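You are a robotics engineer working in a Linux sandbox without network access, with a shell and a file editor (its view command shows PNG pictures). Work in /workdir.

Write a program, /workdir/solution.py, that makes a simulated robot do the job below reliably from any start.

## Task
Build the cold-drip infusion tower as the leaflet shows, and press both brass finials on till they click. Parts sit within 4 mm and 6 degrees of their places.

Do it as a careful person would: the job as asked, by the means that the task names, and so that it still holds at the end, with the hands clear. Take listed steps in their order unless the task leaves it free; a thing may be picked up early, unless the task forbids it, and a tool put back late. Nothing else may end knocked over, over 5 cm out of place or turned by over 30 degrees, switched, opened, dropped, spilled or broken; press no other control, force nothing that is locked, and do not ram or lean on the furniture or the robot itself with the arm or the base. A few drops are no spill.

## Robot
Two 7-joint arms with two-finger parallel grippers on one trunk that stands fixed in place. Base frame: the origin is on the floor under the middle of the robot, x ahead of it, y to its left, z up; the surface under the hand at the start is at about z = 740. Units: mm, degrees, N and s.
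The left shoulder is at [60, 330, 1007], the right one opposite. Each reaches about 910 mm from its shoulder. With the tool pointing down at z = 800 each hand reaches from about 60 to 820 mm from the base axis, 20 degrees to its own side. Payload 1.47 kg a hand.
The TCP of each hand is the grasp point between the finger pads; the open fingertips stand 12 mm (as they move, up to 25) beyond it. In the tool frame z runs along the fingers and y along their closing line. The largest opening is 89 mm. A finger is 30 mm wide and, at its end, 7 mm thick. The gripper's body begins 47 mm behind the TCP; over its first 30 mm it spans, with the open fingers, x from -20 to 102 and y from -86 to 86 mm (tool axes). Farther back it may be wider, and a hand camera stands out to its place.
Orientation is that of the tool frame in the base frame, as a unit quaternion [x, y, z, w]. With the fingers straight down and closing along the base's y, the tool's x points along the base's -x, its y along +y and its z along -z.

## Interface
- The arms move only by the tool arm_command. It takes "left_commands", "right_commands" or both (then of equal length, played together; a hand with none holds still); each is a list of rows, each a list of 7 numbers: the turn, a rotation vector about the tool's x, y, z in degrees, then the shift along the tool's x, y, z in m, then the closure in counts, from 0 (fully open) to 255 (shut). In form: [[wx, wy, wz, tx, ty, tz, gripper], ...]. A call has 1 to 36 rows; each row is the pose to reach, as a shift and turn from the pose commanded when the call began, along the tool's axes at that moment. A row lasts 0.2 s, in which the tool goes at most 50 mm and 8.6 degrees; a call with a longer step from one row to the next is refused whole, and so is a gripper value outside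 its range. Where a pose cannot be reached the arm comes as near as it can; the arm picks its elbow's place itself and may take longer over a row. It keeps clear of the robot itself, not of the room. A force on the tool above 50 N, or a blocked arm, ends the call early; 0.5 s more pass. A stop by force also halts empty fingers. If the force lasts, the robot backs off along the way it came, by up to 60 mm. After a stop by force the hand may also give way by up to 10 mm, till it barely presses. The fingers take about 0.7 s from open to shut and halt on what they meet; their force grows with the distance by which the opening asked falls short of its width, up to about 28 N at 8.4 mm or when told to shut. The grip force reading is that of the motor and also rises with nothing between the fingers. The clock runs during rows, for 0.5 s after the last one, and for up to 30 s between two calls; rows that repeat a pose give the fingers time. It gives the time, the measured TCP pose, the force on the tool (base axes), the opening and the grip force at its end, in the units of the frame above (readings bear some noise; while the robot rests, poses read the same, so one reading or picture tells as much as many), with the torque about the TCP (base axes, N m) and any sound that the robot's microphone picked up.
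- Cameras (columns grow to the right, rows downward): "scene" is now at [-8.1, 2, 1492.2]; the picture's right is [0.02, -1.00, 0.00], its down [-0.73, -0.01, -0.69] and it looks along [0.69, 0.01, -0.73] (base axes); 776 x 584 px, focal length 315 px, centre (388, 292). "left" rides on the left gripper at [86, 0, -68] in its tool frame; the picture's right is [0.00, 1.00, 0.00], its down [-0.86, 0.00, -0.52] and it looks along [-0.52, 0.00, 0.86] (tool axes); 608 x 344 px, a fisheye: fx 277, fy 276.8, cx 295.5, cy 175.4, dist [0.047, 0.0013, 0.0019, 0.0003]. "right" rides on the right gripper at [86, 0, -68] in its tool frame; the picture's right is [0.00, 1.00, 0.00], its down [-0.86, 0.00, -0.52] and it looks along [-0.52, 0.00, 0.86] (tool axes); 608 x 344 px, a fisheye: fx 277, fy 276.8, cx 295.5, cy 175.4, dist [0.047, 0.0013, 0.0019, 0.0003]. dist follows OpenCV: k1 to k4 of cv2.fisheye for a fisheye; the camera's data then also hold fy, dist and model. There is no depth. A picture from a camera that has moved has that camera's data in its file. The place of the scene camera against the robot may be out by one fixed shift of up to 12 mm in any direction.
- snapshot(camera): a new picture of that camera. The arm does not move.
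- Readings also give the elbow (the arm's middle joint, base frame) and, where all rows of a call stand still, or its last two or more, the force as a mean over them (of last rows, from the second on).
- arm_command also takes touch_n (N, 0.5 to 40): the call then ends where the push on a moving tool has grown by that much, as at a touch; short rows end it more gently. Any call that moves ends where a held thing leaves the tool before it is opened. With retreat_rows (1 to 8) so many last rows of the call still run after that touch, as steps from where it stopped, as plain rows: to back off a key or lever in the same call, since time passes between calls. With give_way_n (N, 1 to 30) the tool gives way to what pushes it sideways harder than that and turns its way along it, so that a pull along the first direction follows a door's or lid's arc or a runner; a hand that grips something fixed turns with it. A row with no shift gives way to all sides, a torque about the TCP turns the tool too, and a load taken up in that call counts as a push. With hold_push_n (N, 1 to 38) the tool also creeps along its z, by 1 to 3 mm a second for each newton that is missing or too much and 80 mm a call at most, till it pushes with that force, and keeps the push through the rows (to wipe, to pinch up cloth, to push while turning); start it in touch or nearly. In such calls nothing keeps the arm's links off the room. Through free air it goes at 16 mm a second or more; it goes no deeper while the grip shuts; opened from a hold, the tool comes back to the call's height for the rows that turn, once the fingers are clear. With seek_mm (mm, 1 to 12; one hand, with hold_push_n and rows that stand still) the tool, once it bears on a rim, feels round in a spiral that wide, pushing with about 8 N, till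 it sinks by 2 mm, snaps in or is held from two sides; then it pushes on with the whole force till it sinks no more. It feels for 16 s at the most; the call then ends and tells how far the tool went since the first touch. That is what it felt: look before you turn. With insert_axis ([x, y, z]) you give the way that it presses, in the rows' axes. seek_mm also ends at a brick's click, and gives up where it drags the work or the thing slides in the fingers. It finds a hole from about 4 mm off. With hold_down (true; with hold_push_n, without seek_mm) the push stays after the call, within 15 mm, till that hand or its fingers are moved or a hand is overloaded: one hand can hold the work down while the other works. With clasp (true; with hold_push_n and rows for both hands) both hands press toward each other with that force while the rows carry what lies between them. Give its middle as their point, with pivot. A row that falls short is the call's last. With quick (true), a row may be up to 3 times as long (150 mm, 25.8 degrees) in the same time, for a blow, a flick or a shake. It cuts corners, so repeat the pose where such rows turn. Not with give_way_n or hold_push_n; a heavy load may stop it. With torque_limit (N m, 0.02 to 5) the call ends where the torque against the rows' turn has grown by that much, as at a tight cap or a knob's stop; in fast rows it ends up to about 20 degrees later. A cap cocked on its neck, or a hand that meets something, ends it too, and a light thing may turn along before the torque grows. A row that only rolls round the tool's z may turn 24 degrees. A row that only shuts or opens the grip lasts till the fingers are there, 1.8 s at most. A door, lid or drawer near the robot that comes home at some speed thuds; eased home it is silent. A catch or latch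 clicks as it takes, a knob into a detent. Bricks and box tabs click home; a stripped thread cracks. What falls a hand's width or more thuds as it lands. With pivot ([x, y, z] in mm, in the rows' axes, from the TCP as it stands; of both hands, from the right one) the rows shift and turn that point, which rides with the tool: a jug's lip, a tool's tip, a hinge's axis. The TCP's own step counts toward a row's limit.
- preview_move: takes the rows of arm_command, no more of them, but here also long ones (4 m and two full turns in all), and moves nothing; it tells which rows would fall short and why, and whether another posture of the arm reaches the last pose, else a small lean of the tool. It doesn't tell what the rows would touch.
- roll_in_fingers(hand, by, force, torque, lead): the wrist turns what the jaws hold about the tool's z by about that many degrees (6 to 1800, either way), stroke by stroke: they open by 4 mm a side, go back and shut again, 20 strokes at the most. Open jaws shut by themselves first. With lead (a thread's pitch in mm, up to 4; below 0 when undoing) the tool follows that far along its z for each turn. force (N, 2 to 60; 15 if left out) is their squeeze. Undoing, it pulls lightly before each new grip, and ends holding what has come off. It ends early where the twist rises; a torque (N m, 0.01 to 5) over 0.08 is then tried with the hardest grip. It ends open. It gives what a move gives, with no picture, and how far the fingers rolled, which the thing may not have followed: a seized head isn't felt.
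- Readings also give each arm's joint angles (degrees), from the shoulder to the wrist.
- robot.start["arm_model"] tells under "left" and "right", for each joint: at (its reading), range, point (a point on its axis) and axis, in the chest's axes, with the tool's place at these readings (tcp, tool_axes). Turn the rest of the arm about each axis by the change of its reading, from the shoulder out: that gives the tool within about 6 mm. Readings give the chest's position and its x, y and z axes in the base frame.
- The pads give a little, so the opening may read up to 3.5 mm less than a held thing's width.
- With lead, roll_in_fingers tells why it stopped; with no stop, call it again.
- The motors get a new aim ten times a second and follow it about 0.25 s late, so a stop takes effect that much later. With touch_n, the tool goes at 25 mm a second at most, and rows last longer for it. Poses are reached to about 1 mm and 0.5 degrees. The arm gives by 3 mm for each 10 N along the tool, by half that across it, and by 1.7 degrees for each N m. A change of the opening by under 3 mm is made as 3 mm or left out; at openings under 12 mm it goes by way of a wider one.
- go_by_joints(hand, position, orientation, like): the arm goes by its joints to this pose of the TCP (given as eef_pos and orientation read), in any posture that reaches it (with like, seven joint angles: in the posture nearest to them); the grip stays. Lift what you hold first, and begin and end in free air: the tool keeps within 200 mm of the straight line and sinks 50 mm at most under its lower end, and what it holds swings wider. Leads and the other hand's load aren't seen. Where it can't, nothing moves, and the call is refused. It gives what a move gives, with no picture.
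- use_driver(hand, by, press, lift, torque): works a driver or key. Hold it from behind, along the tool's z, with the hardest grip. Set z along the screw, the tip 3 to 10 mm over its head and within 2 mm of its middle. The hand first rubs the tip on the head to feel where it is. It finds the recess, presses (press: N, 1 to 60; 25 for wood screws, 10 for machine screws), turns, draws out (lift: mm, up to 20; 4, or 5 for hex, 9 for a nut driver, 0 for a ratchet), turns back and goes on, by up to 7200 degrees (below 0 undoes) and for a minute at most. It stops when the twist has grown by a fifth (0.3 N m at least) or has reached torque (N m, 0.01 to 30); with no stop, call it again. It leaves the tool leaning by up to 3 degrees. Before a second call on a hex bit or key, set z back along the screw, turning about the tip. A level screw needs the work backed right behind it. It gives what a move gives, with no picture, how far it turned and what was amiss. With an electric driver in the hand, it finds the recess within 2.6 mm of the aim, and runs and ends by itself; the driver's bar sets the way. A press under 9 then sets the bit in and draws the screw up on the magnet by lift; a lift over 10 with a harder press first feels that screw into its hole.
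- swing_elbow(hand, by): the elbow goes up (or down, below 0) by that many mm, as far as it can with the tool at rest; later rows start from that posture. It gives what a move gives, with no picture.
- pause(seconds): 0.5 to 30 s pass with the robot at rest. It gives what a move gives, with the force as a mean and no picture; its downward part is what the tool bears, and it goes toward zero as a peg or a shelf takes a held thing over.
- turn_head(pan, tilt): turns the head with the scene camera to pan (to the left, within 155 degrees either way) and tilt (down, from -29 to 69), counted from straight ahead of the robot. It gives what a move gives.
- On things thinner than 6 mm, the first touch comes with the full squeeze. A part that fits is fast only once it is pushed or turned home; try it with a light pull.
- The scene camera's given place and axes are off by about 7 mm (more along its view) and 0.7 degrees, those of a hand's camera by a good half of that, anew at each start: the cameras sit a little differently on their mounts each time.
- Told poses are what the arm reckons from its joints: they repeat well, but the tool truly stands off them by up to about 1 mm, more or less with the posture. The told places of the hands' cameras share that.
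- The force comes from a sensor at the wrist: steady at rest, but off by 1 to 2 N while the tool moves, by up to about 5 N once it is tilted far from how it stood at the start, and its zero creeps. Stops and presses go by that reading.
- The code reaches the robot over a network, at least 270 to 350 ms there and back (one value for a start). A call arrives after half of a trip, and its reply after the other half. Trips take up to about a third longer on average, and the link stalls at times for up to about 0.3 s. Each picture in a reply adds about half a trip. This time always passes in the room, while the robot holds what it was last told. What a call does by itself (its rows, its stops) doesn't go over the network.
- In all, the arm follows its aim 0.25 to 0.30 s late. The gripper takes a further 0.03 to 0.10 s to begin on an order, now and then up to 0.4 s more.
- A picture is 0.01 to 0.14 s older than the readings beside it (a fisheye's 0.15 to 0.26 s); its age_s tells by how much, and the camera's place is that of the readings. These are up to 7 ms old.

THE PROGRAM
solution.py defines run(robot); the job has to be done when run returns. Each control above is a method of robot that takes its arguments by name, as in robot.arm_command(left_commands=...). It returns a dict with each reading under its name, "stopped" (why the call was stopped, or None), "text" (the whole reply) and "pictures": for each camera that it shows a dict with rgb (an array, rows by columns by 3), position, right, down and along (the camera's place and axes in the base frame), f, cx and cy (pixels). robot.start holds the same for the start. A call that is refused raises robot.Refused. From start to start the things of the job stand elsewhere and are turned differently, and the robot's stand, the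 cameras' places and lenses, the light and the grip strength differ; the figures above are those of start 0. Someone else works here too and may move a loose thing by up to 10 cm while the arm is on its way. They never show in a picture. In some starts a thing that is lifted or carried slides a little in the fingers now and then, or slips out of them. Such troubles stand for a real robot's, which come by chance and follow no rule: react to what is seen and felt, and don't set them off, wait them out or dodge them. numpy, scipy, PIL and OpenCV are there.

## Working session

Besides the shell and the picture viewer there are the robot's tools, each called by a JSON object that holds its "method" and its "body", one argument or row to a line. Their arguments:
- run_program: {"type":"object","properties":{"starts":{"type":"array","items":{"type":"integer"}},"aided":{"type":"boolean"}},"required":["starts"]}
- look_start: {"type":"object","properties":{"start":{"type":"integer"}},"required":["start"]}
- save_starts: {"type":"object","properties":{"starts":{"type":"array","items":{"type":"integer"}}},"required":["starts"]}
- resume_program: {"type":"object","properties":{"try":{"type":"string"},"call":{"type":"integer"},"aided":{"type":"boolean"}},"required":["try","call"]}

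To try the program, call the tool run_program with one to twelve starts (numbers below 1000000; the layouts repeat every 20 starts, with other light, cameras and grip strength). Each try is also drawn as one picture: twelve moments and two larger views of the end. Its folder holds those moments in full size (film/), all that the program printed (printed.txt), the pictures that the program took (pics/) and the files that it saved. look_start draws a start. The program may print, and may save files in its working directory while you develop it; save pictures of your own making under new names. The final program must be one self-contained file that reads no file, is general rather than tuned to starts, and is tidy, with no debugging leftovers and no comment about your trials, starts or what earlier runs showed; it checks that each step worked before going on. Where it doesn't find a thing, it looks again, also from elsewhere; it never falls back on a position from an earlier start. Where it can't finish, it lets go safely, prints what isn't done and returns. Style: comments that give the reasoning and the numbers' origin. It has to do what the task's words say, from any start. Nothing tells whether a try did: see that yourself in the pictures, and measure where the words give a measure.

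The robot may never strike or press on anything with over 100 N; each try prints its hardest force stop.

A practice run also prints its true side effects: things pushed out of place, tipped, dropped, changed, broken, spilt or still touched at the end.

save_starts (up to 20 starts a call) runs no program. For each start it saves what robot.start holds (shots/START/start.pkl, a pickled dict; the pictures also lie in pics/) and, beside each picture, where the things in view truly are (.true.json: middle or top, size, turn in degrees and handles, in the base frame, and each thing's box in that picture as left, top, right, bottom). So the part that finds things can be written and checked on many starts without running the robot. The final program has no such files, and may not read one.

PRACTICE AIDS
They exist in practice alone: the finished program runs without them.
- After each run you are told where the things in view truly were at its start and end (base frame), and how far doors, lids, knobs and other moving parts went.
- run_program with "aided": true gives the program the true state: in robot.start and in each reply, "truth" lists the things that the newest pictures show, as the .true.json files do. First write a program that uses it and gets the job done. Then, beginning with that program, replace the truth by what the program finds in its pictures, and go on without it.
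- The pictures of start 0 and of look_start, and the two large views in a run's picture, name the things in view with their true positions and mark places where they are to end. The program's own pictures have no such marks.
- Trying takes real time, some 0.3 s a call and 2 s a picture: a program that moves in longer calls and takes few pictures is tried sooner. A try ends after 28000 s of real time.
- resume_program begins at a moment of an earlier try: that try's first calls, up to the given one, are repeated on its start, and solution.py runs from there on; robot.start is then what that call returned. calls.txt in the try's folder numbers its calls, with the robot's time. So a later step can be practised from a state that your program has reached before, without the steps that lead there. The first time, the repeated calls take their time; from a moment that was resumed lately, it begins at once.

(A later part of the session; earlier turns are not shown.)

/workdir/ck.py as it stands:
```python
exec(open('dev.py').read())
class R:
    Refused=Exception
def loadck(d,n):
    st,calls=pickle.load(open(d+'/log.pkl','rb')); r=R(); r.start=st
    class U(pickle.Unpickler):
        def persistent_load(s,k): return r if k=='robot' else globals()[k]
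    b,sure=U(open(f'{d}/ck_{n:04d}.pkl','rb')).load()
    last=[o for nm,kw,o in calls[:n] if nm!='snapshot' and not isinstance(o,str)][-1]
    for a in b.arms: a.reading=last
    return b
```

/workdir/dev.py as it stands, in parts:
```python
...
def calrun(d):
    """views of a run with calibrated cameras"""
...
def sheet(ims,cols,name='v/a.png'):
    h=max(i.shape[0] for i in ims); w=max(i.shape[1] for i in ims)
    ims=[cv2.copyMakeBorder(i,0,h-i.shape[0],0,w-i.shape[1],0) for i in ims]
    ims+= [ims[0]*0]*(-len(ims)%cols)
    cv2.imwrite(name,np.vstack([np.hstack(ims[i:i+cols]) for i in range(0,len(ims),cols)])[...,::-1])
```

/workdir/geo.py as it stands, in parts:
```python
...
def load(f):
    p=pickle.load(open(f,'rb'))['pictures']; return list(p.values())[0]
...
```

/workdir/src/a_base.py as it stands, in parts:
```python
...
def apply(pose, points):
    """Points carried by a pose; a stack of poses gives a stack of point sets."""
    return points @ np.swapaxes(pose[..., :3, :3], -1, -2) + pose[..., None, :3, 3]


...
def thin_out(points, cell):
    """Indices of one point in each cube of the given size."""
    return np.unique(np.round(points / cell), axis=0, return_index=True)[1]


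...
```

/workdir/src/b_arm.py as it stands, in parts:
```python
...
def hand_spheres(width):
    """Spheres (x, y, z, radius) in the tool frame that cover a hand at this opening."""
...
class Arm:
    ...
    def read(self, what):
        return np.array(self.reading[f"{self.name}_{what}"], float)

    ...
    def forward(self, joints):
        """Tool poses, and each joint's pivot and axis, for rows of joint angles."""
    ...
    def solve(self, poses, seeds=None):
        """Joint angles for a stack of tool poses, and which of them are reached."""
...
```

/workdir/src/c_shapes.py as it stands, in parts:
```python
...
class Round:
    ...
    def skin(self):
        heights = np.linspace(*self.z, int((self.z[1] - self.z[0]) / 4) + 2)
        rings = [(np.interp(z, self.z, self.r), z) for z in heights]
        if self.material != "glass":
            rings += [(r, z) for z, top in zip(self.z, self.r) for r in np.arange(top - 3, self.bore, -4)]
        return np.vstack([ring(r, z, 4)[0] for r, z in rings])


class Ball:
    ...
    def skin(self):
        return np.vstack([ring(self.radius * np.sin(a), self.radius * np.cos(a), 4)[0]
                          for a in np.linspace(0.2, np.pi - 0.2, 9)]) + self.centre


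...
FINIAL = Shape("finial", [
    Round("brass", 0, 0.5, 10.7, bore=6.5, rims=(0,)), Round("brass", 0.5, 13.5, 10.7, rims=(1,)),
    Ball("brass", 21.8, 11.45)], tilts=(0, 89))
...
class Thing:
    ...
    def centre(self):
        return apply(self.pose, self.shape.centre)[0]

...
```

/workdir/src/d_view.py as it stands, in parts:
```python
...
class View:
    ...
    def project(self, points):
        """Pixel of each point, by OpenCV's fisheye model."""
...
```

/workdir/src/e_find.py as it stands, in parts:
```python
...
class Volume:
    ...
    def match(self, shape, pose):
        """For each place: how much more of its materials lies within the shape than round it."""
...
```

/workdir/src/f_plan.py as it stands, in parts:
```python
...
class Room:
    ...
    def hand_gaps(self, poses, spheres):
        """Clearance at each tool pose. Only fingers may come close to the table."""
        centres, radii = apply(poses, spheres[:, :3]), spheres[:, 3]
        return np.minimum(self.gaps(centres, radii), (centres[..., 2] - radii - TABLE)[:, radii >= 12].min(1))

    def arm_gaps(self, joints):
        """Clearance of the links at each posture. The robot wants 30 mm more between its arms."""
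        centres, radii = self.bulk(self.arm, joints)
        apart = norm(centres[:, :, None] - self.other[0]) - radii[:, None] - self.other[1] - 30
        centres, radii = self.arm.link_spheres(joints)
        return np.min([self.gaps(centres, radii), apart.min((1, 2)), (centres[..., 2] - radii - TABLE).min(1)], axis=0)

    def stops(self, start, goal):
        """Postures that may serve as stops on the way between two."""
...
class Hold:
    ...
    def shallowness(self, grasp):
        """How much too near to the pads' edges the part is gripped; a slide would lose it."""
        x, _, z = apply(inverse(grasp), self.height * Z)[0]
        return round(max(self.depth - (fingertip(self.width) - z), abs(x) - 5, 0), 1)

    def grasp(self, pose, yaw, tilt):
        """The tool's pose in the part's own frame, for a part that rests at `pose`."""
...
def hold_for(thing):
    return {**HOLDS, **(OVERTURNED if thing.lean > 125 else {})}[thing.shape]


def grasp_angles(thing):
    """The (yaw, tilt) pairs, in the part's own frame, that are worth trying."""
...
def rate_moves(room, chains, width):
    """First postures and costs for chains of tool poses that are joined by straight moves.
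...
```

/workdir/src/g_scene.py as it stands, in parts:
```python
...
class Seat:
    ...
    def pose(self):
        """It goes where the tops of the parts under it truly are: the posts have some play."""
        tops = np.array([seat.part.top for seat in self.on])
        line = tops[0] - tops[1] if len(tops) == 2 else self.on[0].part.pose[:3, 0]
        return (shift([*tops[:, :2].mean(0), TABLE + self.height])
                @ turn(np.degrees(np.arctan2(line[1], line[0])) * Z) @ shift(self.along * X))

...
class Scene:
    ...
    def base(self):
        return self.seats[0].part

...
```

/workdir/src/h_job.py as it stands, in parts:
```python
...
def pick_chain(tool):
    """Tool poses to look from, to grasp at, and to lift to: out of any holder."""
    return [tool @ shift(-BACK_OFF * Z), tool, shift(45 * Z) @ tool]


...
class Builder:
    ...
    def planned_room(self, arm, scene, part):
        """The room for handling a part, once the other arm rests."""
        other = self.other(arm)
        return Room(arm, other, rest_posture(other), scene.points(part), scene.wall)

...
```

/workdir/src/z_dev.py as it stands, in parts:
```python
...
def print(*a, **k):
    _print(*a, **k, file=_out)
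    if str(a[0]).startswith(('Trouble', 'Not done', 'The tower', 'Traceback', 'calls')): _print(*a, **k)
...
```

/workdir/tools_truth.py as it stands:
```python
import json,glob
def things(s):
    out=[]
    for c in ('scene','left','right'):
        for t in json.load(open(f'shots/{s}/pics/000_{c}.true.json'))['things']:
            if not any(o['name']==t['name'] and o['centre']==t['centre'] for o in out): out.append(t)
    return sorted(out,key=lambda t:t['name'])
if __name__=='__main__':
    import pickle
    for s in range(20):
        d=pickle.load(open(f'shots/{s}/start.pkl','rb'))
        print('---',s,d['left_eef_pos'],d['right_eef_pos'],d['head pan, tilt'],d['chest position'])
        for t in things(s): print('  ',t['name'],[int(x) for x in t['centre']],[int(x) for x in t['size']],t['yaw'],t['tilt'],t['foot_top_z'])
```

View /workdir/v/a.png

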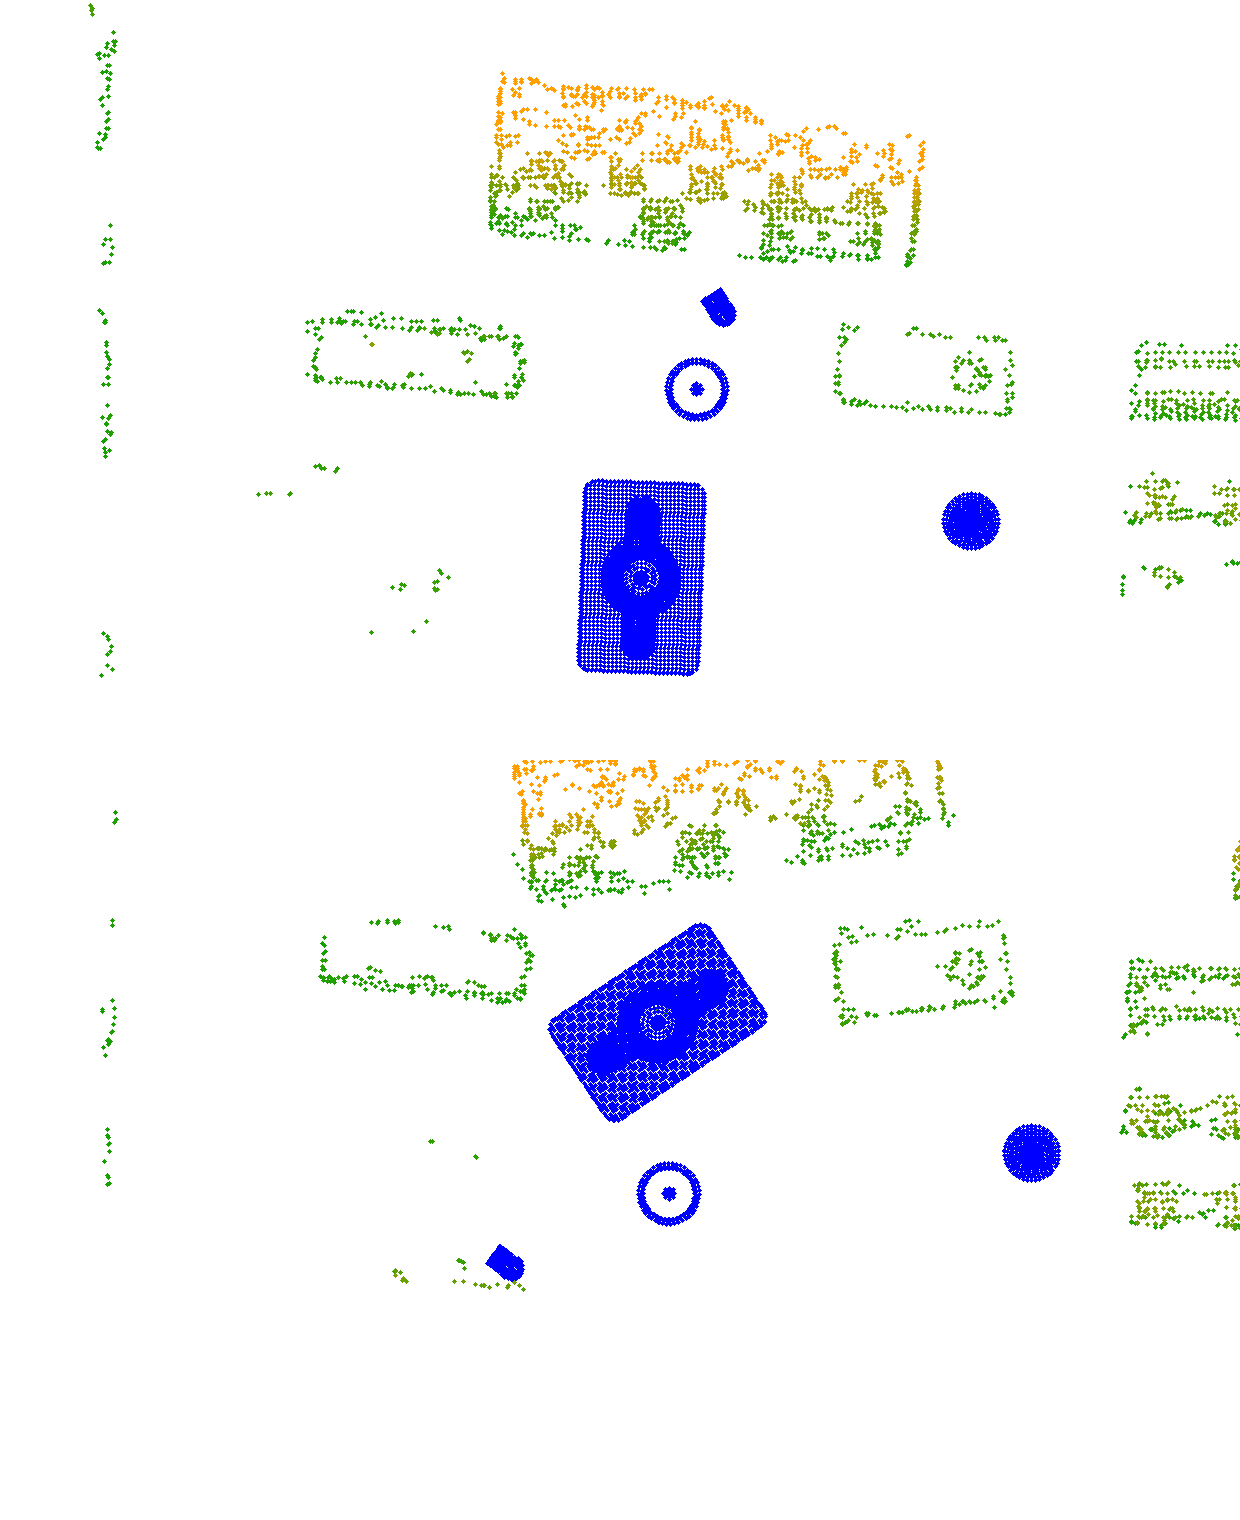

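```bash
cd /workdir && export OMP_NUM_THREADS=1 OPENBLAS_NUM_THREADS=1; cat > t33.py <<'E'
import pickle,glob,numpy as np,re,collections
np.set_printoptions(precision=0,suppress=True,linewidth=220)
R=[]
for d in sorted(glob.glob('runs/02[023]_*')):
    st,calls=pickle.load(open(d+'/log.pkl','rb')); last=st; tr={}
    for i,(n,kw,o) in enumerate(calls,1):
        if isinstance(o,str):
            print(d,i,o,np.array(last[kw['hand']+'_joint angles']),np.array(kw['like'])); continue
        if n=='go_by_joints':
            h=kw['hand']; a,b=np.array(last[h+'_joint angles']),np.array(o[h+'_joint angles'])
            R.append((o['clock']-prev,abs(a-b).max(),abs(b-kw['like']).max(),d[-14:],i,a,b,prevn))
        prev=o['clock'] if 'clock' in o else prev; prevn=n
        if n!='snapshot': last=o
        for t in o.get('truth') or []:
            if t['name']=='tower base': tr['b']=np.array(t['centre'])
            if t['name']=='ring shelf' and t['centre'][2]>970 and t['centre'][2]<985: tr['s']=np.array(t['centre']),t['tilt']
    if 's' in tr: print(d,'top off',(tr['s'][0]-tr['b'])[:2],tr['s'][1])
Q=[r for r in R if r[7]=='go_by_joints']
ex=np.array([r[0]-r[1]/50 for r in Q]); print(len(Q),np.percentile(ex,[1,10,50,90,99])*100)
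for r,e in zip(Q,ex):
    if e>2.2: print(round(e,1),r[1:7])
print('like err',np.percentile([r[2] for r in R],[50,90,99,100]))
E
python3 t33.py | cut -c1-200
python3 - <<'E'
import glob,re,collections,numpy as np
D=collections.defaultdict(list); S=collections.defaultdict(list); H=collections.defaultdict(list)
for f in glob.glob('/workdir/runs/02[23]_*/dev.txt'):
    L=open(f).read().split('\n')
    for a,b in zip(L,L[1:]):
        m=re.match(r'   set (\D+) ([\d.]+)',b)
        if m and a.startswith('   down'): D[m[1]].append(float(a.split()[1])); S[m[1]].append(float(m[2]))
for k in D: print(k,len(D[k]),'down',np.round(np.percentile(D[k],[0,10,50,90,100]),1),'share',np.round(np.percentile(S[k],[0,10,50,90]),2))
E
```

```text
catch flask 12 down [-0.7  0.6  1.8  2.4  2.5] share [0.43 0.45 0.52 0.6 ]
long post 24 down [-0.9 -0.4  0.2  1.1  1.5] share [0.65 0.73 0.8  0.85]
ring shelf 24 down [-0.6 -0.6  0.7  2.1  3.5] share [0.61 0.69 0.72 0.76]
infusion chamber 12 down [0.6 0.8 1.2 1.7 2.4] share [0.55 0.56 0.6  0.67]
steel filter 12 down [-0.6 -0.4  0.2  1.2  1.3] share [0.46 0.48 0.58 0.69]
short post 24 down [-0.9 -0.5  0.   1.   3.1] share [0.55 0.61 0.69 0.74]
finial 21 down [-2.1 -1.2 -0.2  1.1  1.3] share [0.53 0.62 0.7  0.79]
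drip reservoir 9 down [0.  0.3 1.3 3.5 7.4] share [0.29 0.41 0.58 0.63]
wooden lid 8 down [-1.  -0.2  0.6  1.2  1.5] share [0.55 0.58 0.71 0.74]Traceback (most recent call last):
  File "/workdir/t33.py", line 11, in <module>
    R.append((o['clock']-prev,abs(a-b).max(),abs(b-kw['like']).max(),d[-14:],i,a,b,prevn))
                         ^^^^
NameError: name 'prev' is not defined
```

```bash
cd /workdir && cat t24.py; ls -la v/*.pkl; cat t9.py t20.py; grep -n "SPOT" runs/023_start76/dev.txt | head -3
```

```text
# benchmark of the in-hand measure: python3 t24.py [name] ; FILE env = extra code
exec(open('dev.py').read())
if os.environ.get('F'): exec(open(os.environ['F']).read())
import io,contextlib
D=pickle.load(open('v/held.pkl','rb'))
def mk(x):
    c=Camera(); c.correction=x[3]; c.cast=x[4]; v=View(x[2],c,x[5],x[6]); t=x[7]; sh=NAMES[t['name']]
    th=tthing(dict(t,tilt=max(t['tilt'],3.1)) if t['tilt']<30 else t)
    if not sh.flat:
        a=np.radians(t['tilt']); h=np.radians(t['yaw']-90); ax=np.array([np.sin(a)*np.cos(h),np.sin(a)*np.sin(h),np.cos(a)])
        if t['tilt']<30:
            if t['tilt']>2: return None
            ax=Z
        th=Thing(sh,shift(t['centre'])@upright_along(ax)@shift(-sh.centre))
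    elif t['tilt']>1: return None
    return v,th
def bench(names,part=None):
  rng=np.random.default_rng(0)
  for name in names:
    E={'still':[],'slid':[],'slid0':[]}; L=[]
    for k,x in enumerate(D):
        if name not in x[7]['name'] or (part is not None and k%2!=part): continue
        m=mk(x)
        if not m: continue
        v,th=m; sh=th.shape; hp=apply(inverse(v.tool)@th.pose,HOLDS[sh].height*Z)[0]
        if abs(hp[1])>3 or (sh is SHORT_POST and angle(v.tool[:3,2],-Z)>60 and '57' in x[0] or sh is SHORT_POST and hp[2]<0): continue
        Lc=inverse(v.tool)@th.pose; tilt=np.degrees(np.arctan2(Lc[0,2],-Lc[2,2]))
        pv=v.tool@shift(hp*[1,0,1]); down=(-Z@v.tool[:3,:3])*[1,0,1]
        for mode in ('still','slid'):
            d=rng.normal(size=6)*[0,1,0,.7,.3,.7]
            if mode=='slid':
                w=rng.choice([0,1,0,1,rng.random()]); d[3:]-=unit(w*Z+(1-w)*down)*rng.uniform(3,8); d[1]+=rng.choice([0,1,-1])*(rng.uniform(8,20) if sh is FINIAL else rng.uniform(2,6))
            p=Thing(sh,pv@twist(d)@inverse(pv)@th.pose); pads=pv@shift(d[3:]*[1,0,1])
            def err(p): 
                e=(p.pose-th.pose)[:3,3]; ax=th.pose[:3,2]; return norm(e-ax*(e@ax)),abs(e@ax),angle(p.pose[:3,2],ax)
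            if mode=='slid': E['slid0'].append(err(p))
            with contextlib.redirect_stdout(io.StringIO()): s=find_slide(p,v,pads,Z)
            e=err(p); E[mode].append(e)
            if (e[0]>4 or e[2]>8 or e[1]>4) and (mode=='still' or os.environ.get('V')): L.append(f'{k}:{x[0][-2:]}/{mode[1]} t{tilt:.0f} {e[0]:.0f},{e[1]:.0f},{e[2]:.0f} s{s:.2f}')
    print(name,len(E['still']))
    for m,e in E.items():
        e=np.array(e); print(f'  {m:6s} across med {np.median(e[:,0]):.1f} p90 {np.percentile(e[:,0],90):.1f} >3:{(e[:,0]>3).mean():.2f} >5:{(e[:,0]>5).mean():.2f} | along med {np.median(e[:,1]):.1f} >4:{(e[:,1]>4).mean():.2f} | tilt med {np.median(e[:,2]):.1f} >6:{(e[:,2]>6).mean():.2f}')
    print('   ',' | '.join(L[:24]))
if __name__=='__main__': bench(sys.argv[1:] or ['finial','flask','long','short','shelf','chamber','filter','reservoir','lid'])
-rw-r--r-- 1 agent agent 131771588 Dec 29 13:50 v/close.pkl
-rw-r--r-- 1 agent agent 220538428 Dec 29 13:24 v/finials.pkl
-rw-r--r-- 1 agent agent 251323962 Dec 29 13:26 v/held.pkl
__name__='x'
exec(open('t19.py').read())
for n in [int(a) for a in sys.argv[1:] if a.isdigit()] or range(20):
    b,S=setup(n); t0=time.time(); out=[]; S.outline=cv2.convexHull(np.float32([t.centre[:2] for t in S.things()]))
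    for seat in S.seats[1:]:
        while seat.shape is LONG_POST:
            p=b.plan_ahead()
            if not p: break
            p.part.pose=p.goal.pose; out.append(f'[{p.arm.name[0]}{p.cost:.0f}/{p.angles[1]:.0f} {time.time()-t0:.0f}s]')
        parts=[p for p in S.loose if p.shape is seat.shape]
        if not parts: out.append('?'); p=Thing(seat.shape)
        else:
            c,a,p,an,po,_=b.best_plan(S,seat,parts); out.append(f'{a.name[0]}{c:.0f}/{an[1]}'); S.loose.remove(p)
        p.pose=seat.pose; seat.part=p
    print(n,round(time.time()-t0),' '.join(out),flush=True)
__name__='x'
exec(open('t19.py').read())
rng=np.random.default_rng(0)
for n in map(int,sys.argv[1:]):
    b,S=setup(n); F=S.foreseen(FINIAL); seat=F.empty_seats()[0]; fails=0; tot=0; t0=time.time(); legs=[]
    for arm in b.arms:
        room=b.planned_room(arm,F,None); hold=HOLDS[FINIAL]; ends=[rest_posture(arm)]
        for tilt in (90,-45,120):
            g=inverse(tool_pose(22*Z,0,tilt))
            po,c=rate_moves(room,np.array([place_chain(seat,s,g) for s in range(0,360,30)]),32); ends+=list(po[np.isfinite(c)])
        ch=np.array([pick_chain(tool_pose([rng.uniform(330,720),rng.uniform(-350,350),775],rng.uniform(0,360),rng.uniform(-45,45))) for _ in range(60)])
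        po,c=rate_moves(room,ch,43); picks=po[np.isfinite(c)]
        for _ in range(12):
            a=picks[rng.integers(len(picks))]; g=ends[rng.integers(len(ends))]
            arm.reading=dict(arm.reading); arm.reading[arm.name+'_joint angles']=a; tot+=1
            try: legs.append(len(room.route(g,hand_spheres(23))))
            except Trouble: fails+=1; print('FAIL',a.round(),g.round())
    print(n,'fails',fails,'/',tot,'legs',np.bincount(legs),round(time.time()-t0),'s')
26:SPOT inf inf [[  0.    0.    1. ]
28:SPOT 376.402918388108 128.89367722476007 [[   0.8    0.6    0. ]
159:SPOT inf inf [[  0.    0.    1. ]
```

```bash
cd /workdir && export OMP_NUM_THREADS=1 OPENBLAS_NUM_THREADS=1 && sed -i 's/last=st; tr={}/last=st; tr={}; prev=0; prevn=0/' t33.py && python3 t33.py | cut -c1-200; cat > t34.py <<'E'
exec(open('ck.py').read())
for d,n in (('runs/023_start76',62),('runs/023_start76',225),):
    b=loadck(d,n); S=b.scene; f=max([p for p in S.loose if p.shape is FINIAL],key=lambda p:p.centre[0]); print(f.centre,f.pose[:3,2])
    for arm in b.arms:
        room=b.planned_room(arm,S,f); hold=hold_for(f); an=grasp_angles(f)
        for a in an:
            g=hold.grasp(f.pose,*a); ch=np.array([pick_chain(f.pose@g)]); j,ok=arm.solve(ch[0]); c=rate_moves(room,ch,hold.approach)[1][0]
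            if ok.all(): print(arm.name,np.round(a),ok,room.hand_gaps(ch[0],hand_spheres(43)).round(),room.arm_gaps(j).round(),round(c) if np.isfinite(c) else c,hold.shallowness(g))
E
python3 -u t34.py | head -90; cat t19.py
```

```text
runs/020_start40 top off [0. 0.] 0
runs/020_start41 top off [1. 0.] 0
runs/020_start42 top off [1. 1.] 0
runs/020_start43 top off [ 0. -1.] 0
runs/020_start44 top off [0. 0.] 0
runs/020_start45 top off [0. 0.] 0
runs/020_start46 top off [0. 0.] 0
runs/020_start47 top off [0. 0.] 0
runs/020_start49 top off [0. 1.] 0
runs/022_start50 79 REFUSED it found no way there; nothing moved [ 60.   7.  10. 137. -38.  47. -53.] [ 54. -10.  10. 143. -84.  57. 127.]
runs/022_start51 223 REFUSED it found no way there; nothing moved [ -16.   25.   11.  106.   65.  111. -134.] [ 20.   7.  10.  78.  -2. 150.  -3.]
runs/022_start51 226 REFUSED it found no way there; nothing moved [ 13.   7.  18.  78.  -2. 150.  -2.] [ 54.  31.  10.  99. -73. 125. 136.]
runs/022_start51 top off [ 0. -1.] 0
runs/022_start52 223 REFUSED it found no way there; nothing moved [ 19.  23.  10. 115.  -6.  41.  12.] [ -4.  18.  10.  70.  90. 142. -86.]
runs/022_start52 255 REFUSED it found no way there; nothing moved [ -4. -11.  10. 158.   1.  32.  85.] [ -14.   11.   10.   92.   73.  139. -109.]
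runs/022_start52 top off [0. 0.] 0
runs/022_start54 top off [0. 0.] 0
runs/022_start55 top off [0. 1.] 0
runs/022_start57 top off [ 1. -1.] 0
runs/022_start58 202 REFUSED it found no way there; nothing moved [  0.   6.  12. 138.  -3.  36. 139.] [-23.   7.  10.  84.  88. 128. -91.]
runs/022_start58 top off [0. 0.] 0
runs/022_start59 top off [0. 0.] 0
runs/023_start60 top off [0. 0.] 0
runs/023_start61 top off [0. 0.] 0
runs/023_start62 top off [1. 0.] 0
runs/023_start63 251 REFUSED it found no way there; nothing moved [ 39.  22.  12. 117.  -4.  40. -47.] [ 63.   3.  10. 102. -83. 116. 107.]
runs/023_start63 top off [1. 0.] 0
runs/023_start65 top off [0. 0.] 0
runs/023_start66 184 REFUSED it found no way there; nothing moved [11. 33.  8. 98. -2. 51. 62.] [ 11. -15.  10.  80. -97.  81. 127.]
runs/023_start66 top off [0. 0.] 0
runs/023_start70 267 REFUSED it found no way there; nothing moved [ 16.  30.   8. 103.  -7.  47.  69.] [-17.   9.  10.  82.  88. 137. -90.]
runs/023_start70 top off [ 0. -1.] 0
runs/023_start72 271 REFUSED it found no way there; nothing moved [ 18.  23.  10. 115.  -7.  41.  12.] [ -4.  19.  10.  70.  90. 142. -86.]
runs/023_start72 302 REFUSED it found no way there; nothing moved [ -5. -11.  10. 158.   1.  33.  84.] [ -14.   11.   10.   91.   74.  139. -109.]
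runs/023_start72 top off [0. 0.] 0
runs/023_start73 top off [0. 0.] 0
runs/023_start76 320 REFUSED it found no way there; nothing moved [  13.   -2.   10.  149.    5.   35. -119.] [ 88.   8.  10. 128. -77. 106. 138.]
runs/023_start76 top off [  9. -24.] 0
runs/023_start77 top off [10.  5.] 3
runs/023_start78 top off [1. 0.] 0
857 [ 92. 100. 113. 186. 201.]
2.6 (np.float64(127.19999999999999), np.float64(1.3000000000000007), 'ns/022_start50', 85, array([ 36., -14.,   9., 114., -20., 111., -10.]), array([   8.,   30.,    9.,  107.,   42.,   72., -137.]))
2.2 (np.float64(137.9), np.float64(3.0999999999999996), 'ns/022_start51', 188, array([ 25., -15.,  12.,  80.,   1.,  70.,  14.]), array([ -20.,   38.,   13.,   86.,   72.,  104., -124.]))
2.3 (np.float64(51.0), np.float64(0.5999999999999996), 'ns/023_start72', 273, array([  6.,  21.,  12.,  92.,  41.,  91., -37.]), array([ -3.,  19.,   9.,  69.,  90., 142., -86.]))
like err [ 1.  4.  9. 34.]
[ 640.61 -120.34  751.32] [-0.85 -0.53  0.02]
left [ 0. 70.] [ True  True  True] [  5. -10.   4.] [25. 25. 25.] inf 3.7
left [ 0. 75.] [ True  True  True] [ 8. -6.  7.] [25. 25. 25.] inf 2.9
left [180. -30.] [ True  True  True] [ -3. -14.  -9.] [25. 25. 25.] inf 3.0
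left [180. -35.] [ True  True  True] [ -4. -17.  -8.] [25. 25. 25.] inf 3.0
left [180. -40.] [ True  True  True] [ -7. -18.  -7.] [25. 25. 25.] inf 4.0
left [180. -45.] [ True  True  True] [ -7. -20.  -6.] [25. 25. 25.] inf 4.7
left [180. -50.] [ True  True  True] [ -8. -21.  -5.] [25. 25. 25.] inf 5.1
left [180. -55.] [ True  True  True] [ -6. -21.  -3.] [25. 25. 25.] inf 5.1
left [180. -60.] [ True  True  True] [ -2. -18.  -1.] [25. 25. 25.] inf 4.9
left [180. -65.] [ True  True  True] [  2. -14.   1.] [25. 25. 25.] inf 4.4
left [180. -70.] [ True  True  True] [  5. -10.   4.] [25. 25. 25.] inf 3.7
left [180. -75.] [ True  True  True] [ 8. -6.  7.] [25. 25. 25.] inf 2.9
right [180. -70.] [ True  True  True] [  5. -10.   4.] [25. 25. 25.] inf 3.7
right [180. -75.] [ True  True  True] [ 8. -6.  7.] [25. 25. 25.] inf 2.9
right [180. -80.] [ True  True  True] [12. -1. 10.] [25. 25. 25.] inf 1.9
right [180. -85.] [ True  True  True] [17. -2. 13.] [25. 25. 25.] inf 0.9
right [180. -90.] [ True  True  True] [18. -8. 10.] [25. 25. 25.] inf 0.3
right [180. -95.] [ True  True  True] [ 20. -16.  11.] [25. 25. 25.] inf 1.2
right [ 180. -100.] [ True  True  True] [ 11. -26.   5.] [25. 25. 25.] inf 2.0
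right [ 180. -105.] [ True  True  True] [ -2. -27.  -2.] [25. 25. 25.] inf 2.6
[ 640.61 -120.34  751.32] [-0.85 -0.53  0.02]
left [ 0. 70.] [ True  True  True] [  5. -10.   4.] [-22. -56. -31.] inf 3.7
left [ 0. 75.] [ True  True  True] [ 8. -6.  7.] [-17. -45. -24.] inf 2.9
left [180. -30.] [ True  True  True] [ -3. -14.  -9.] [-63. -83. -49.] inf 3.0
left [180. -35.] [ True  True  True] [ -4. -17.  -8.] [-49. -70. -43.] inf 3.0
left [180. -40.] [ True  True  True] [ -7. -18.  -7.] [-35. -59. -35.] inf 4.0
left [180. -45.] [ True  True  True] [ -7. -20.  -6.] [-22. -54. -34.] inf 4.7
left [180. -50.] [ True  True  True] [ -8. -21.  -5.] [-14. -52. -40.] inf 5.1
left [180. -55.] [ True  True  True] [ -6. -21.  -3.] [-21. -64. -42.] inf 5.1
left [180. -60.] [ True  True  True] [ -2. -18.  -1.] [-25. -70. -40.] inf 4.9
left [180. -65.] [ True  True  True] [  2. -14.   1.] [-25. -66. -37.] inf 4.4
left [180. -70.] [ True  True  True] [  5. -10.   4.] [-23. -56. -31.] inf 3.7
left [180. -75.] [ True  True  True] [ 8. -6.  7.] [-17. -45. -24.] inf 2.9
right [180. -70.] [ True  True  True] [  5. -10.   4.] [25. 25. 25.] inf 3.7
right [180. -75.] [ True  True  True] [ 8. -6.  7.] [25. 25. 25.] inf 2.9
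right [180. -80.] [ True  True  True] [12. -1. 10.] [25. 25. 25.] inf 1.9
right [180. -85.] [ True  True  True] [17. -2. 13.] [25. 25. 25.] inf 0.9
right [180. -90.] [ True  True  True] [18. -8. 10.] [25. 25. 25.] inf 0.3
right [180. -95.] [ True  True  True] [ 20. -16.  11.] [25. 25. 25.] inf 1.2
right [ 180. -100.] [ True  True  True] [ 11. -26.   5.] [25. 25. 25.] inf 2.0
right [ 180. -105.] [ True  True  True] [ -2. -27.  -2.] [25. 25. 25.] inf 2.6
import sys
src=open('dev.py').read()
exec(src)
if 'under' in sys.argv: exec(open('src/h_job.py').read().replace('tilt < -45','tilt < -125'))
class Fake:
    def __init__(s,n): s.start=pickle.load(open(f'shots/{n}/start.pkl','rb'))
from tools_truth import things as TH
def setup(n):
    b=Builder(Fake(n)); S=b.scene; TT=truth(n); S.seats[0].part=[t for t in TT if t.shape is BASE][0]; S.loose=[t for t in TT if t.shape is not BASE]; S.wall=max(494,max(t.skin[:,1].max() for t in TT)+50)
    C=[]
    for t in TH(n):
        if t['name']=='infusion tower leaflet':
            g=np.mgrid[-210:211:10,-140:141:10].reshape(2,-1).T; C.append(apply(shift(t['centre'])@turn(t['yaw']*Z),np.column_stack([g[:,0],g[:,1]*.42,g[:,1]*.95])))
    if C: S.clutter=np.vstack(C)
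    return b,S
if __name__=='__main__':
  for n in [int(a) for a in sys.argv[1:] if a.isdigit()] or range(20):
    b,S=setup(n); t0=time.time(); out=[]
    for seat in S.seats[1:10]:
        parts=[p for p in S.loose if p.shape is seat.shape]
        p=parts[0] if parts else Thing(seat.shape)
        if parts: S.loose.remove(p)
        p.pose=seat.pose; seat.part=p
    for p in [p for p in S.loose if p.shape is FINIAL]:
        for seat in S.seats[10:12]:
            c,a,_,an,po,_=b.best_plan(S,seat,[p]); out.append(f'{a.name[0]}{c:4.0f}/{an[1]:4.0f}')
        out.append('|')
    print(n,round(time.time()-t0),' '.join(out),flush=True)
```

```bash
cd /workdir && export OMP_NUM_THREADS=1 OPENBLAS_NUM_THREADS=1 && cat > t35.py <<'E'
exec(open('dev.py').read())
V,cams=calrun('runs/023_start76'); ims=[]
for v in V:
    p=v.project(np.array([[0,0,800.],[0,0,1100.]]))
    ok=[(0<q[0]<608 and 0<q[1]<344) for q in p]
    if all(ok) or (ok[0] and len(ims)<2):
        im=cv2.resize((255*(v.picture['rgb']/255.)**.6).astype('u1'),None,fx=1,fy=1)
        for x,c in ((0,(255,0,0)),(60,(0,255,0)),(-60,(0,0,255)),(150,(255,255,0))):
            for q in v.project(np.array([[x,0,z] for z in range(740,1400,30)],float)): cv2.circle(im,tuple(int(a) for a in q),1,c,-1)
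        ims.append(im); print(v.n,v.eye)
sheet(ims[:6],2)
E
python3 -u t35.py
```

```text
7 [ 559.6   -13.38 1163.39]
9 [ 576.55  186.56 1149.63]
207 [ 512.04 -126.33 1124.4 ]
212 [ 532.79 -150.17 1086.69]
```

View /workdir/v/a.png

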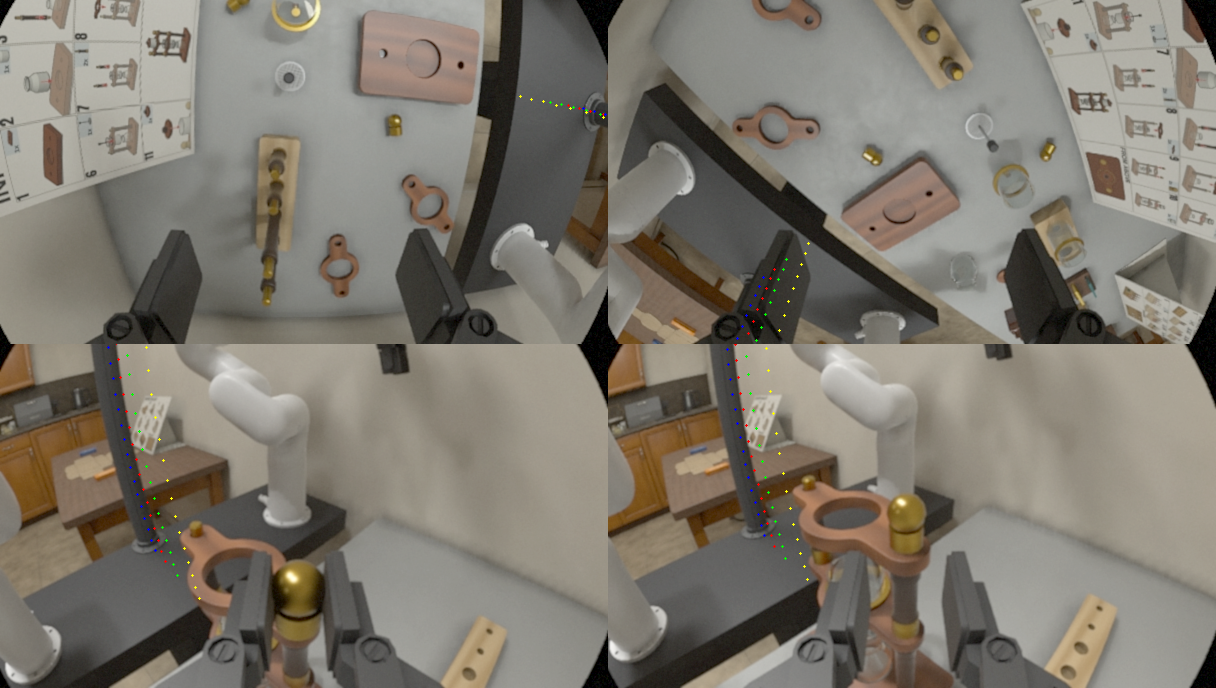

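```bash
cd /workdir && export OMP_NUM_THREADS=1 OPENBLAS_NUM_THREADS=1 && cp -r src old/src_ctx5 && ls runs/023_start70/ck* | tr '\n' ' ' && cat > t36.py <<'E'
exec(open('ck.py').read())
CASES=[('runs/023_start70',198,1,[21,-13,10,126,32,51,-66]),('runs/023_start70',296,0,[69,30,10,97,-79,111,130])]
for d,n,k,goal in CASES:
    b=loadck(d,n); arm=b.arms[k]; room=b.room(arm); goal=np.array(goal,float)
    load=apply(arm.grip, arm.load.shape.skin[thin_out(arm.load.shape.skin, 10)]); sp=np.vstack([hand_spheres(arm.width),np.column_stack([load,np.full(len(load),2)])])
    print(arm.joints,arm.pose[:3,3],'base',b.scene.base.centre, 'goal',arm.forward(goal)[0][0][:3,3])
    J=np.linspace(arm.joints,goal,12); T=arm.forward(J)[0]
    print(room.hand_gaps(T,sp).round(),room.arm_gaps(J).round())
    st=room.stops(arm.joints,goal); T=arm.forward(st)[0]
    for s,t,h,a in zip(st,T,room.hand_gaps(T,sp),room.arm_gaps(st)): print(s.round(),t[:3,3].round(),round(h),round(a))
E
python3 -u t36.py
```

```text
runs/023_start70/ck_0000.pkl runs/023_start70/ck_0046.pkl runs/023_start70/ck_0062.pkl runs/023_start70/ck_0077.pkl runs/023_start70/ck_0093.pkl runs/023_start70/ck_0109.pkl runs/023_start70/ck_0125.pkl runs/023_start70/ck_0140.pkl runs/023_start70/ck_0156.pkl runs/023_start70/ck_0172.pkl runs/023_start70/ck_0188.pkl runs/023_start70/ck_0198.pkl runs/023_start70/ck_0258.pkl runs/023_start70/ck_0276.pkl runs/023_start70/ck_0288.pkl runs/023_start70/ck_0296.pkl [ 63.7  39.9   8.8  97.3  29.   19.1 -56.1] [268.1 327.  810. ] base [439.79  15.6  753.  ] goal [ 433.2   -17.63 1041.17]
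[25. 25. 25. 25. 25. 25. -1. -1.  5. -0.  8. 19.] [22. 18. 20. 12. 16. 25. 25. 25. 25. 25. 25. 25.]
[ 62.  36.  10.  98.  24.  23. -51.] [268. 327. 850.] 25 -6
[ 62.  31.  10.  96.  21.  28. -47.] [268. 327. 900.] 25 -32
[ 61.  26.  10.  92.  18.  37. -42.] [268. 327. 970.] 25 -87
[ 62.  26.  10. 115.  37.  17. -63.] [247. 260. 840.] 25 25
[ 61.  14.  10. 118.  30.  25. -54.] [241. 241. 920.] 25 -2
[ 59.  12.  10. 103.  20.  42. -43.] [ 250.  270. 1030.] 25 -92
[ 58.   6.  10.  93.  17.  56. -38.] [ 244.  251. 1130.] 25 -80
[ 41.  11.  10. 109.  28.  40. -57.] [404. 170. 992.] 10 24
[ 41.   9.  10. 104.  25.  47. -54.] [ 404.  170. 1042.] 25 11
[ 40.   8.  10.  94.  22.  57. -49.] [ 404.  170. 1112.] 25 -10
[ 40.  -1.  10. 125.  33.  38. -63.] [364. 113. 982.] 7 25
[ 38.  -9.  10. 120.  29.  50. -57.] [ 353.   96. 1062.] 25 25
[ 37.  -3.  10.  97.  23.  66. -48.] [ 370.  121. 1172.] 25 25
[ 36.  -1.  10.  77.  21.  82. -43.] [ 359.  104. 1272.] 25 25
[ 20. -14.  10. 121.  30.  57. -63.] [ 433.  -18. 1081.] 25 25
[ 19. -14.  10. 113.  28.  64. -60.] [ 433.  -18. 1131.] 25 25
[ 18. -12.  10. 100.  26.  75. -55.] [ 433.  -18. 1201.] 25 25
[ 17. -28.  10. 133.  33.  60. -67.] [ 380.  -63. 1071.] 25 25
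[ 13. -31.  10. 123.  32.  73. -63.] [ 364.  -75. 1151.] 25 25
[ 13. -19.  10.  96.  28.  87. -55.] [ 387.  -56. 1261.] 25 25
[ 11. -10.  10.  68.  28. 104. -48.] [ 372.  -69. 1361.] 25 25
[ 64. -40.  10. 120.  29.  19. -56.] [ 149.   98. 1432.] 25 25
[ 64. -40.  10. 120.  32.  51. -66.] [  86.   94. 1305.] 25 25
[ 64. -40.  10. 120.   0.  70. -56.] [ 154.   25. 1221.] 25 25
[ 64. -40.  10. 120.   0.  70. -66.] [ 154.   25. 1221.] 25 25
[ 64. -15.  10.  80.  29.  19. -56.] [ 170.  150. 1618.] 25 25
[ 64. -15.  10.  80.  32.  51. -66.] [ 109.  177. 1493.] 25 25
[ 64. -15.  10.  80.   0.  70. -56.] [ 181.  137. 1396.] 25 19
[ 64. -15.  10.  80.   0.  70. -66.] [ 181.  137. 1396.] 25 19
[ 21. -40.  10. 120.  29.  19. -56.] [ 416.  -76. 1432.] 25 25
[ 21. -40.  10. 120.  32.  51. -66.] [ 367.  -36. 1305.] 25 25
[ 21. -40.  10. 120.   0.  70. -56.] [ 370. -133. 1221.] 25 25
[ 21. -40.  10. 120.   0.  70. -66.] [ 370. -133. 1221.] 25 25
[ 21. -15.  10.  80.  29.  19. -56.] [ 467.  -52. 1618.] 25 25
[ 21. -15.  10.  80.  32.  51. -66.] [ 440.   10. 1493.] 25 25
[ 21. -15.  10.  80.   0.  70. -56.] [ 466.  -69. 1396.] 25 25
[ 21. -15.  10.  80.   0.  70. -66.] [ 466.  -69. 1396.] 25 25
[  6.6  -1.1   6.9 147.8   1.2  32.   -8. ] [430.6 240.5 811.9] base [439.79  16.01 753.  ] goal [ 410.87  -72.62 1042.45]
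[ 25.  25.  11. -27. -36. -34. -38. -31. -23. -14.  -6.  22.] [ 25.  25.  -1. -35. -23.  -9.   7.  25.  25.  25.  25.  23.]
[  4.  -7.  10. 146.   3.  40.  -9.] [430. 240. 852.] 25 25
[  3. -13.  10. 142.   4.  49. -10.] [430. 240. 902.] 25 25
[  2. -18.  10. 135.   4.  62. -10.] [430. 240. 972.] 25 25
[  4. -20.  10. 160.   6.  39. -12.] [362. 257. 842.] 25 25
[  3. -35.  10. 156.   7.  58. -13.] [343. 261. 922.] 25 25
[  1. -33.  10. 136.   6.  75. -13.] [ 372.  254. 1032.] 25 25
[ -2. -34.  10. 120.   6.  92. -14.] [ 352.  259. 1132.] 25 25
[ 37.  10.  10. 121. -37.  76.  58.] [428. 131. 896.] -28 25
[ 37.   6.  10. 118. -36.  82.  53.] [428. 131. 946.] -18 25
[ 38.   2.  10. 111. -34.  91.  47.] [ 428.  131. 1016.] -9 25
[ 39.  -0.  10. 135. -35.  73.  61.] [366. 164. 886.] -11 25
[ 41. -11.  10. 133. -31.  84.  53.] [349. 174. 966.] -1 25
[ 40. -10.  10. 115. -32.  98.  44.] [ 375.  160. 1076.] 25 25
[ 42. -12.  10. 101. -33. 113.  37.] [ 357.  169. 1176.] 25 25
[ 69.  27.  10.  96. -80. 112. 125.] [ 411.  -73. 1082.] 25 1
[ 69.  23.  10.  93. -82. 113. 119.] [ 411.  -73. 1132.] 25 -15
[ 70.  20.  10.  88. -85. 114. 110.] [ 411.  -73. 1202.] 25 -15
[ 72.  17.  10. 111. -74. 113. 132.] [ 365.  -20. 1072.] 25 25
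[ 73.   8.  10. 111. -76. 115. 122.] [ 352.   -5. 1152.] 25 25
[ 72.   9.  10.  95. -84. 117. 106.] [ 371.  -27. 1262.] 25 -8
[ 74.   6.  10.  85. -90. 119.  91.] [ 358.  -12. 1362.] 25 -8
[  7. -40.  10. 120.   1.  32.  -8.] [ 472.  181. 1373.] 25 25
[  7. -40.  10. 120. -79. 111. 130.] [ 277.  495. 1374.] 25 25
[  7. -40.  10. 120.   0.  70.  -8.] [ 409.  216. 1221.] 25 25
[  7. -40.  10. 120.   0.  70. 130.] [ 409.  216. 1221.] 25 25
[  7. -15.  10.  80.   1.  32.  -8.] [ 541.  162. 1561.] 25 25
[  7. -15.  10.  80. -79. 111. 130.] [ 374.  480. 1477.] 25 25
[  7. -15.  10.  80.   0.  70.  -8.] [ 518.  178. 1396.] 25 25
[  7. -15.  10.  80.   0.  70. 130.] [ 518.  178. 1396.] 25 25
[ 69. -40.  10. 120.   1.  32.  -8.] [ 119. -104. 1373.] 25 9
[ 69. -40.  10. 120. -79. 111. 130.] [ 307.  214. 1374.] 25 9
[ 69. -40.  10. 120.   0.  70.  -8.] [ 121.  -32. 1221.] 25 9
[ 69. -40.  10. 120.   0.  70. 130.] [ 121.  -32. 1221.] 25 9
[ 69. -15.  10.  80.   1.  32.  -8.] [ 134. -174. 1561.] 25 25
[ 69. -15.  10.  80. -79. 111. 130.] [ 338.  121. 1477.] 25 25
[ 69. -15.  10.  80.   0.  70.  -8.] [ 138. -146. 1396.] 25 14
[ 69. -15.  10.  80.   0.  70. 130.] [ 138. -146. 1396.] 25 13
```

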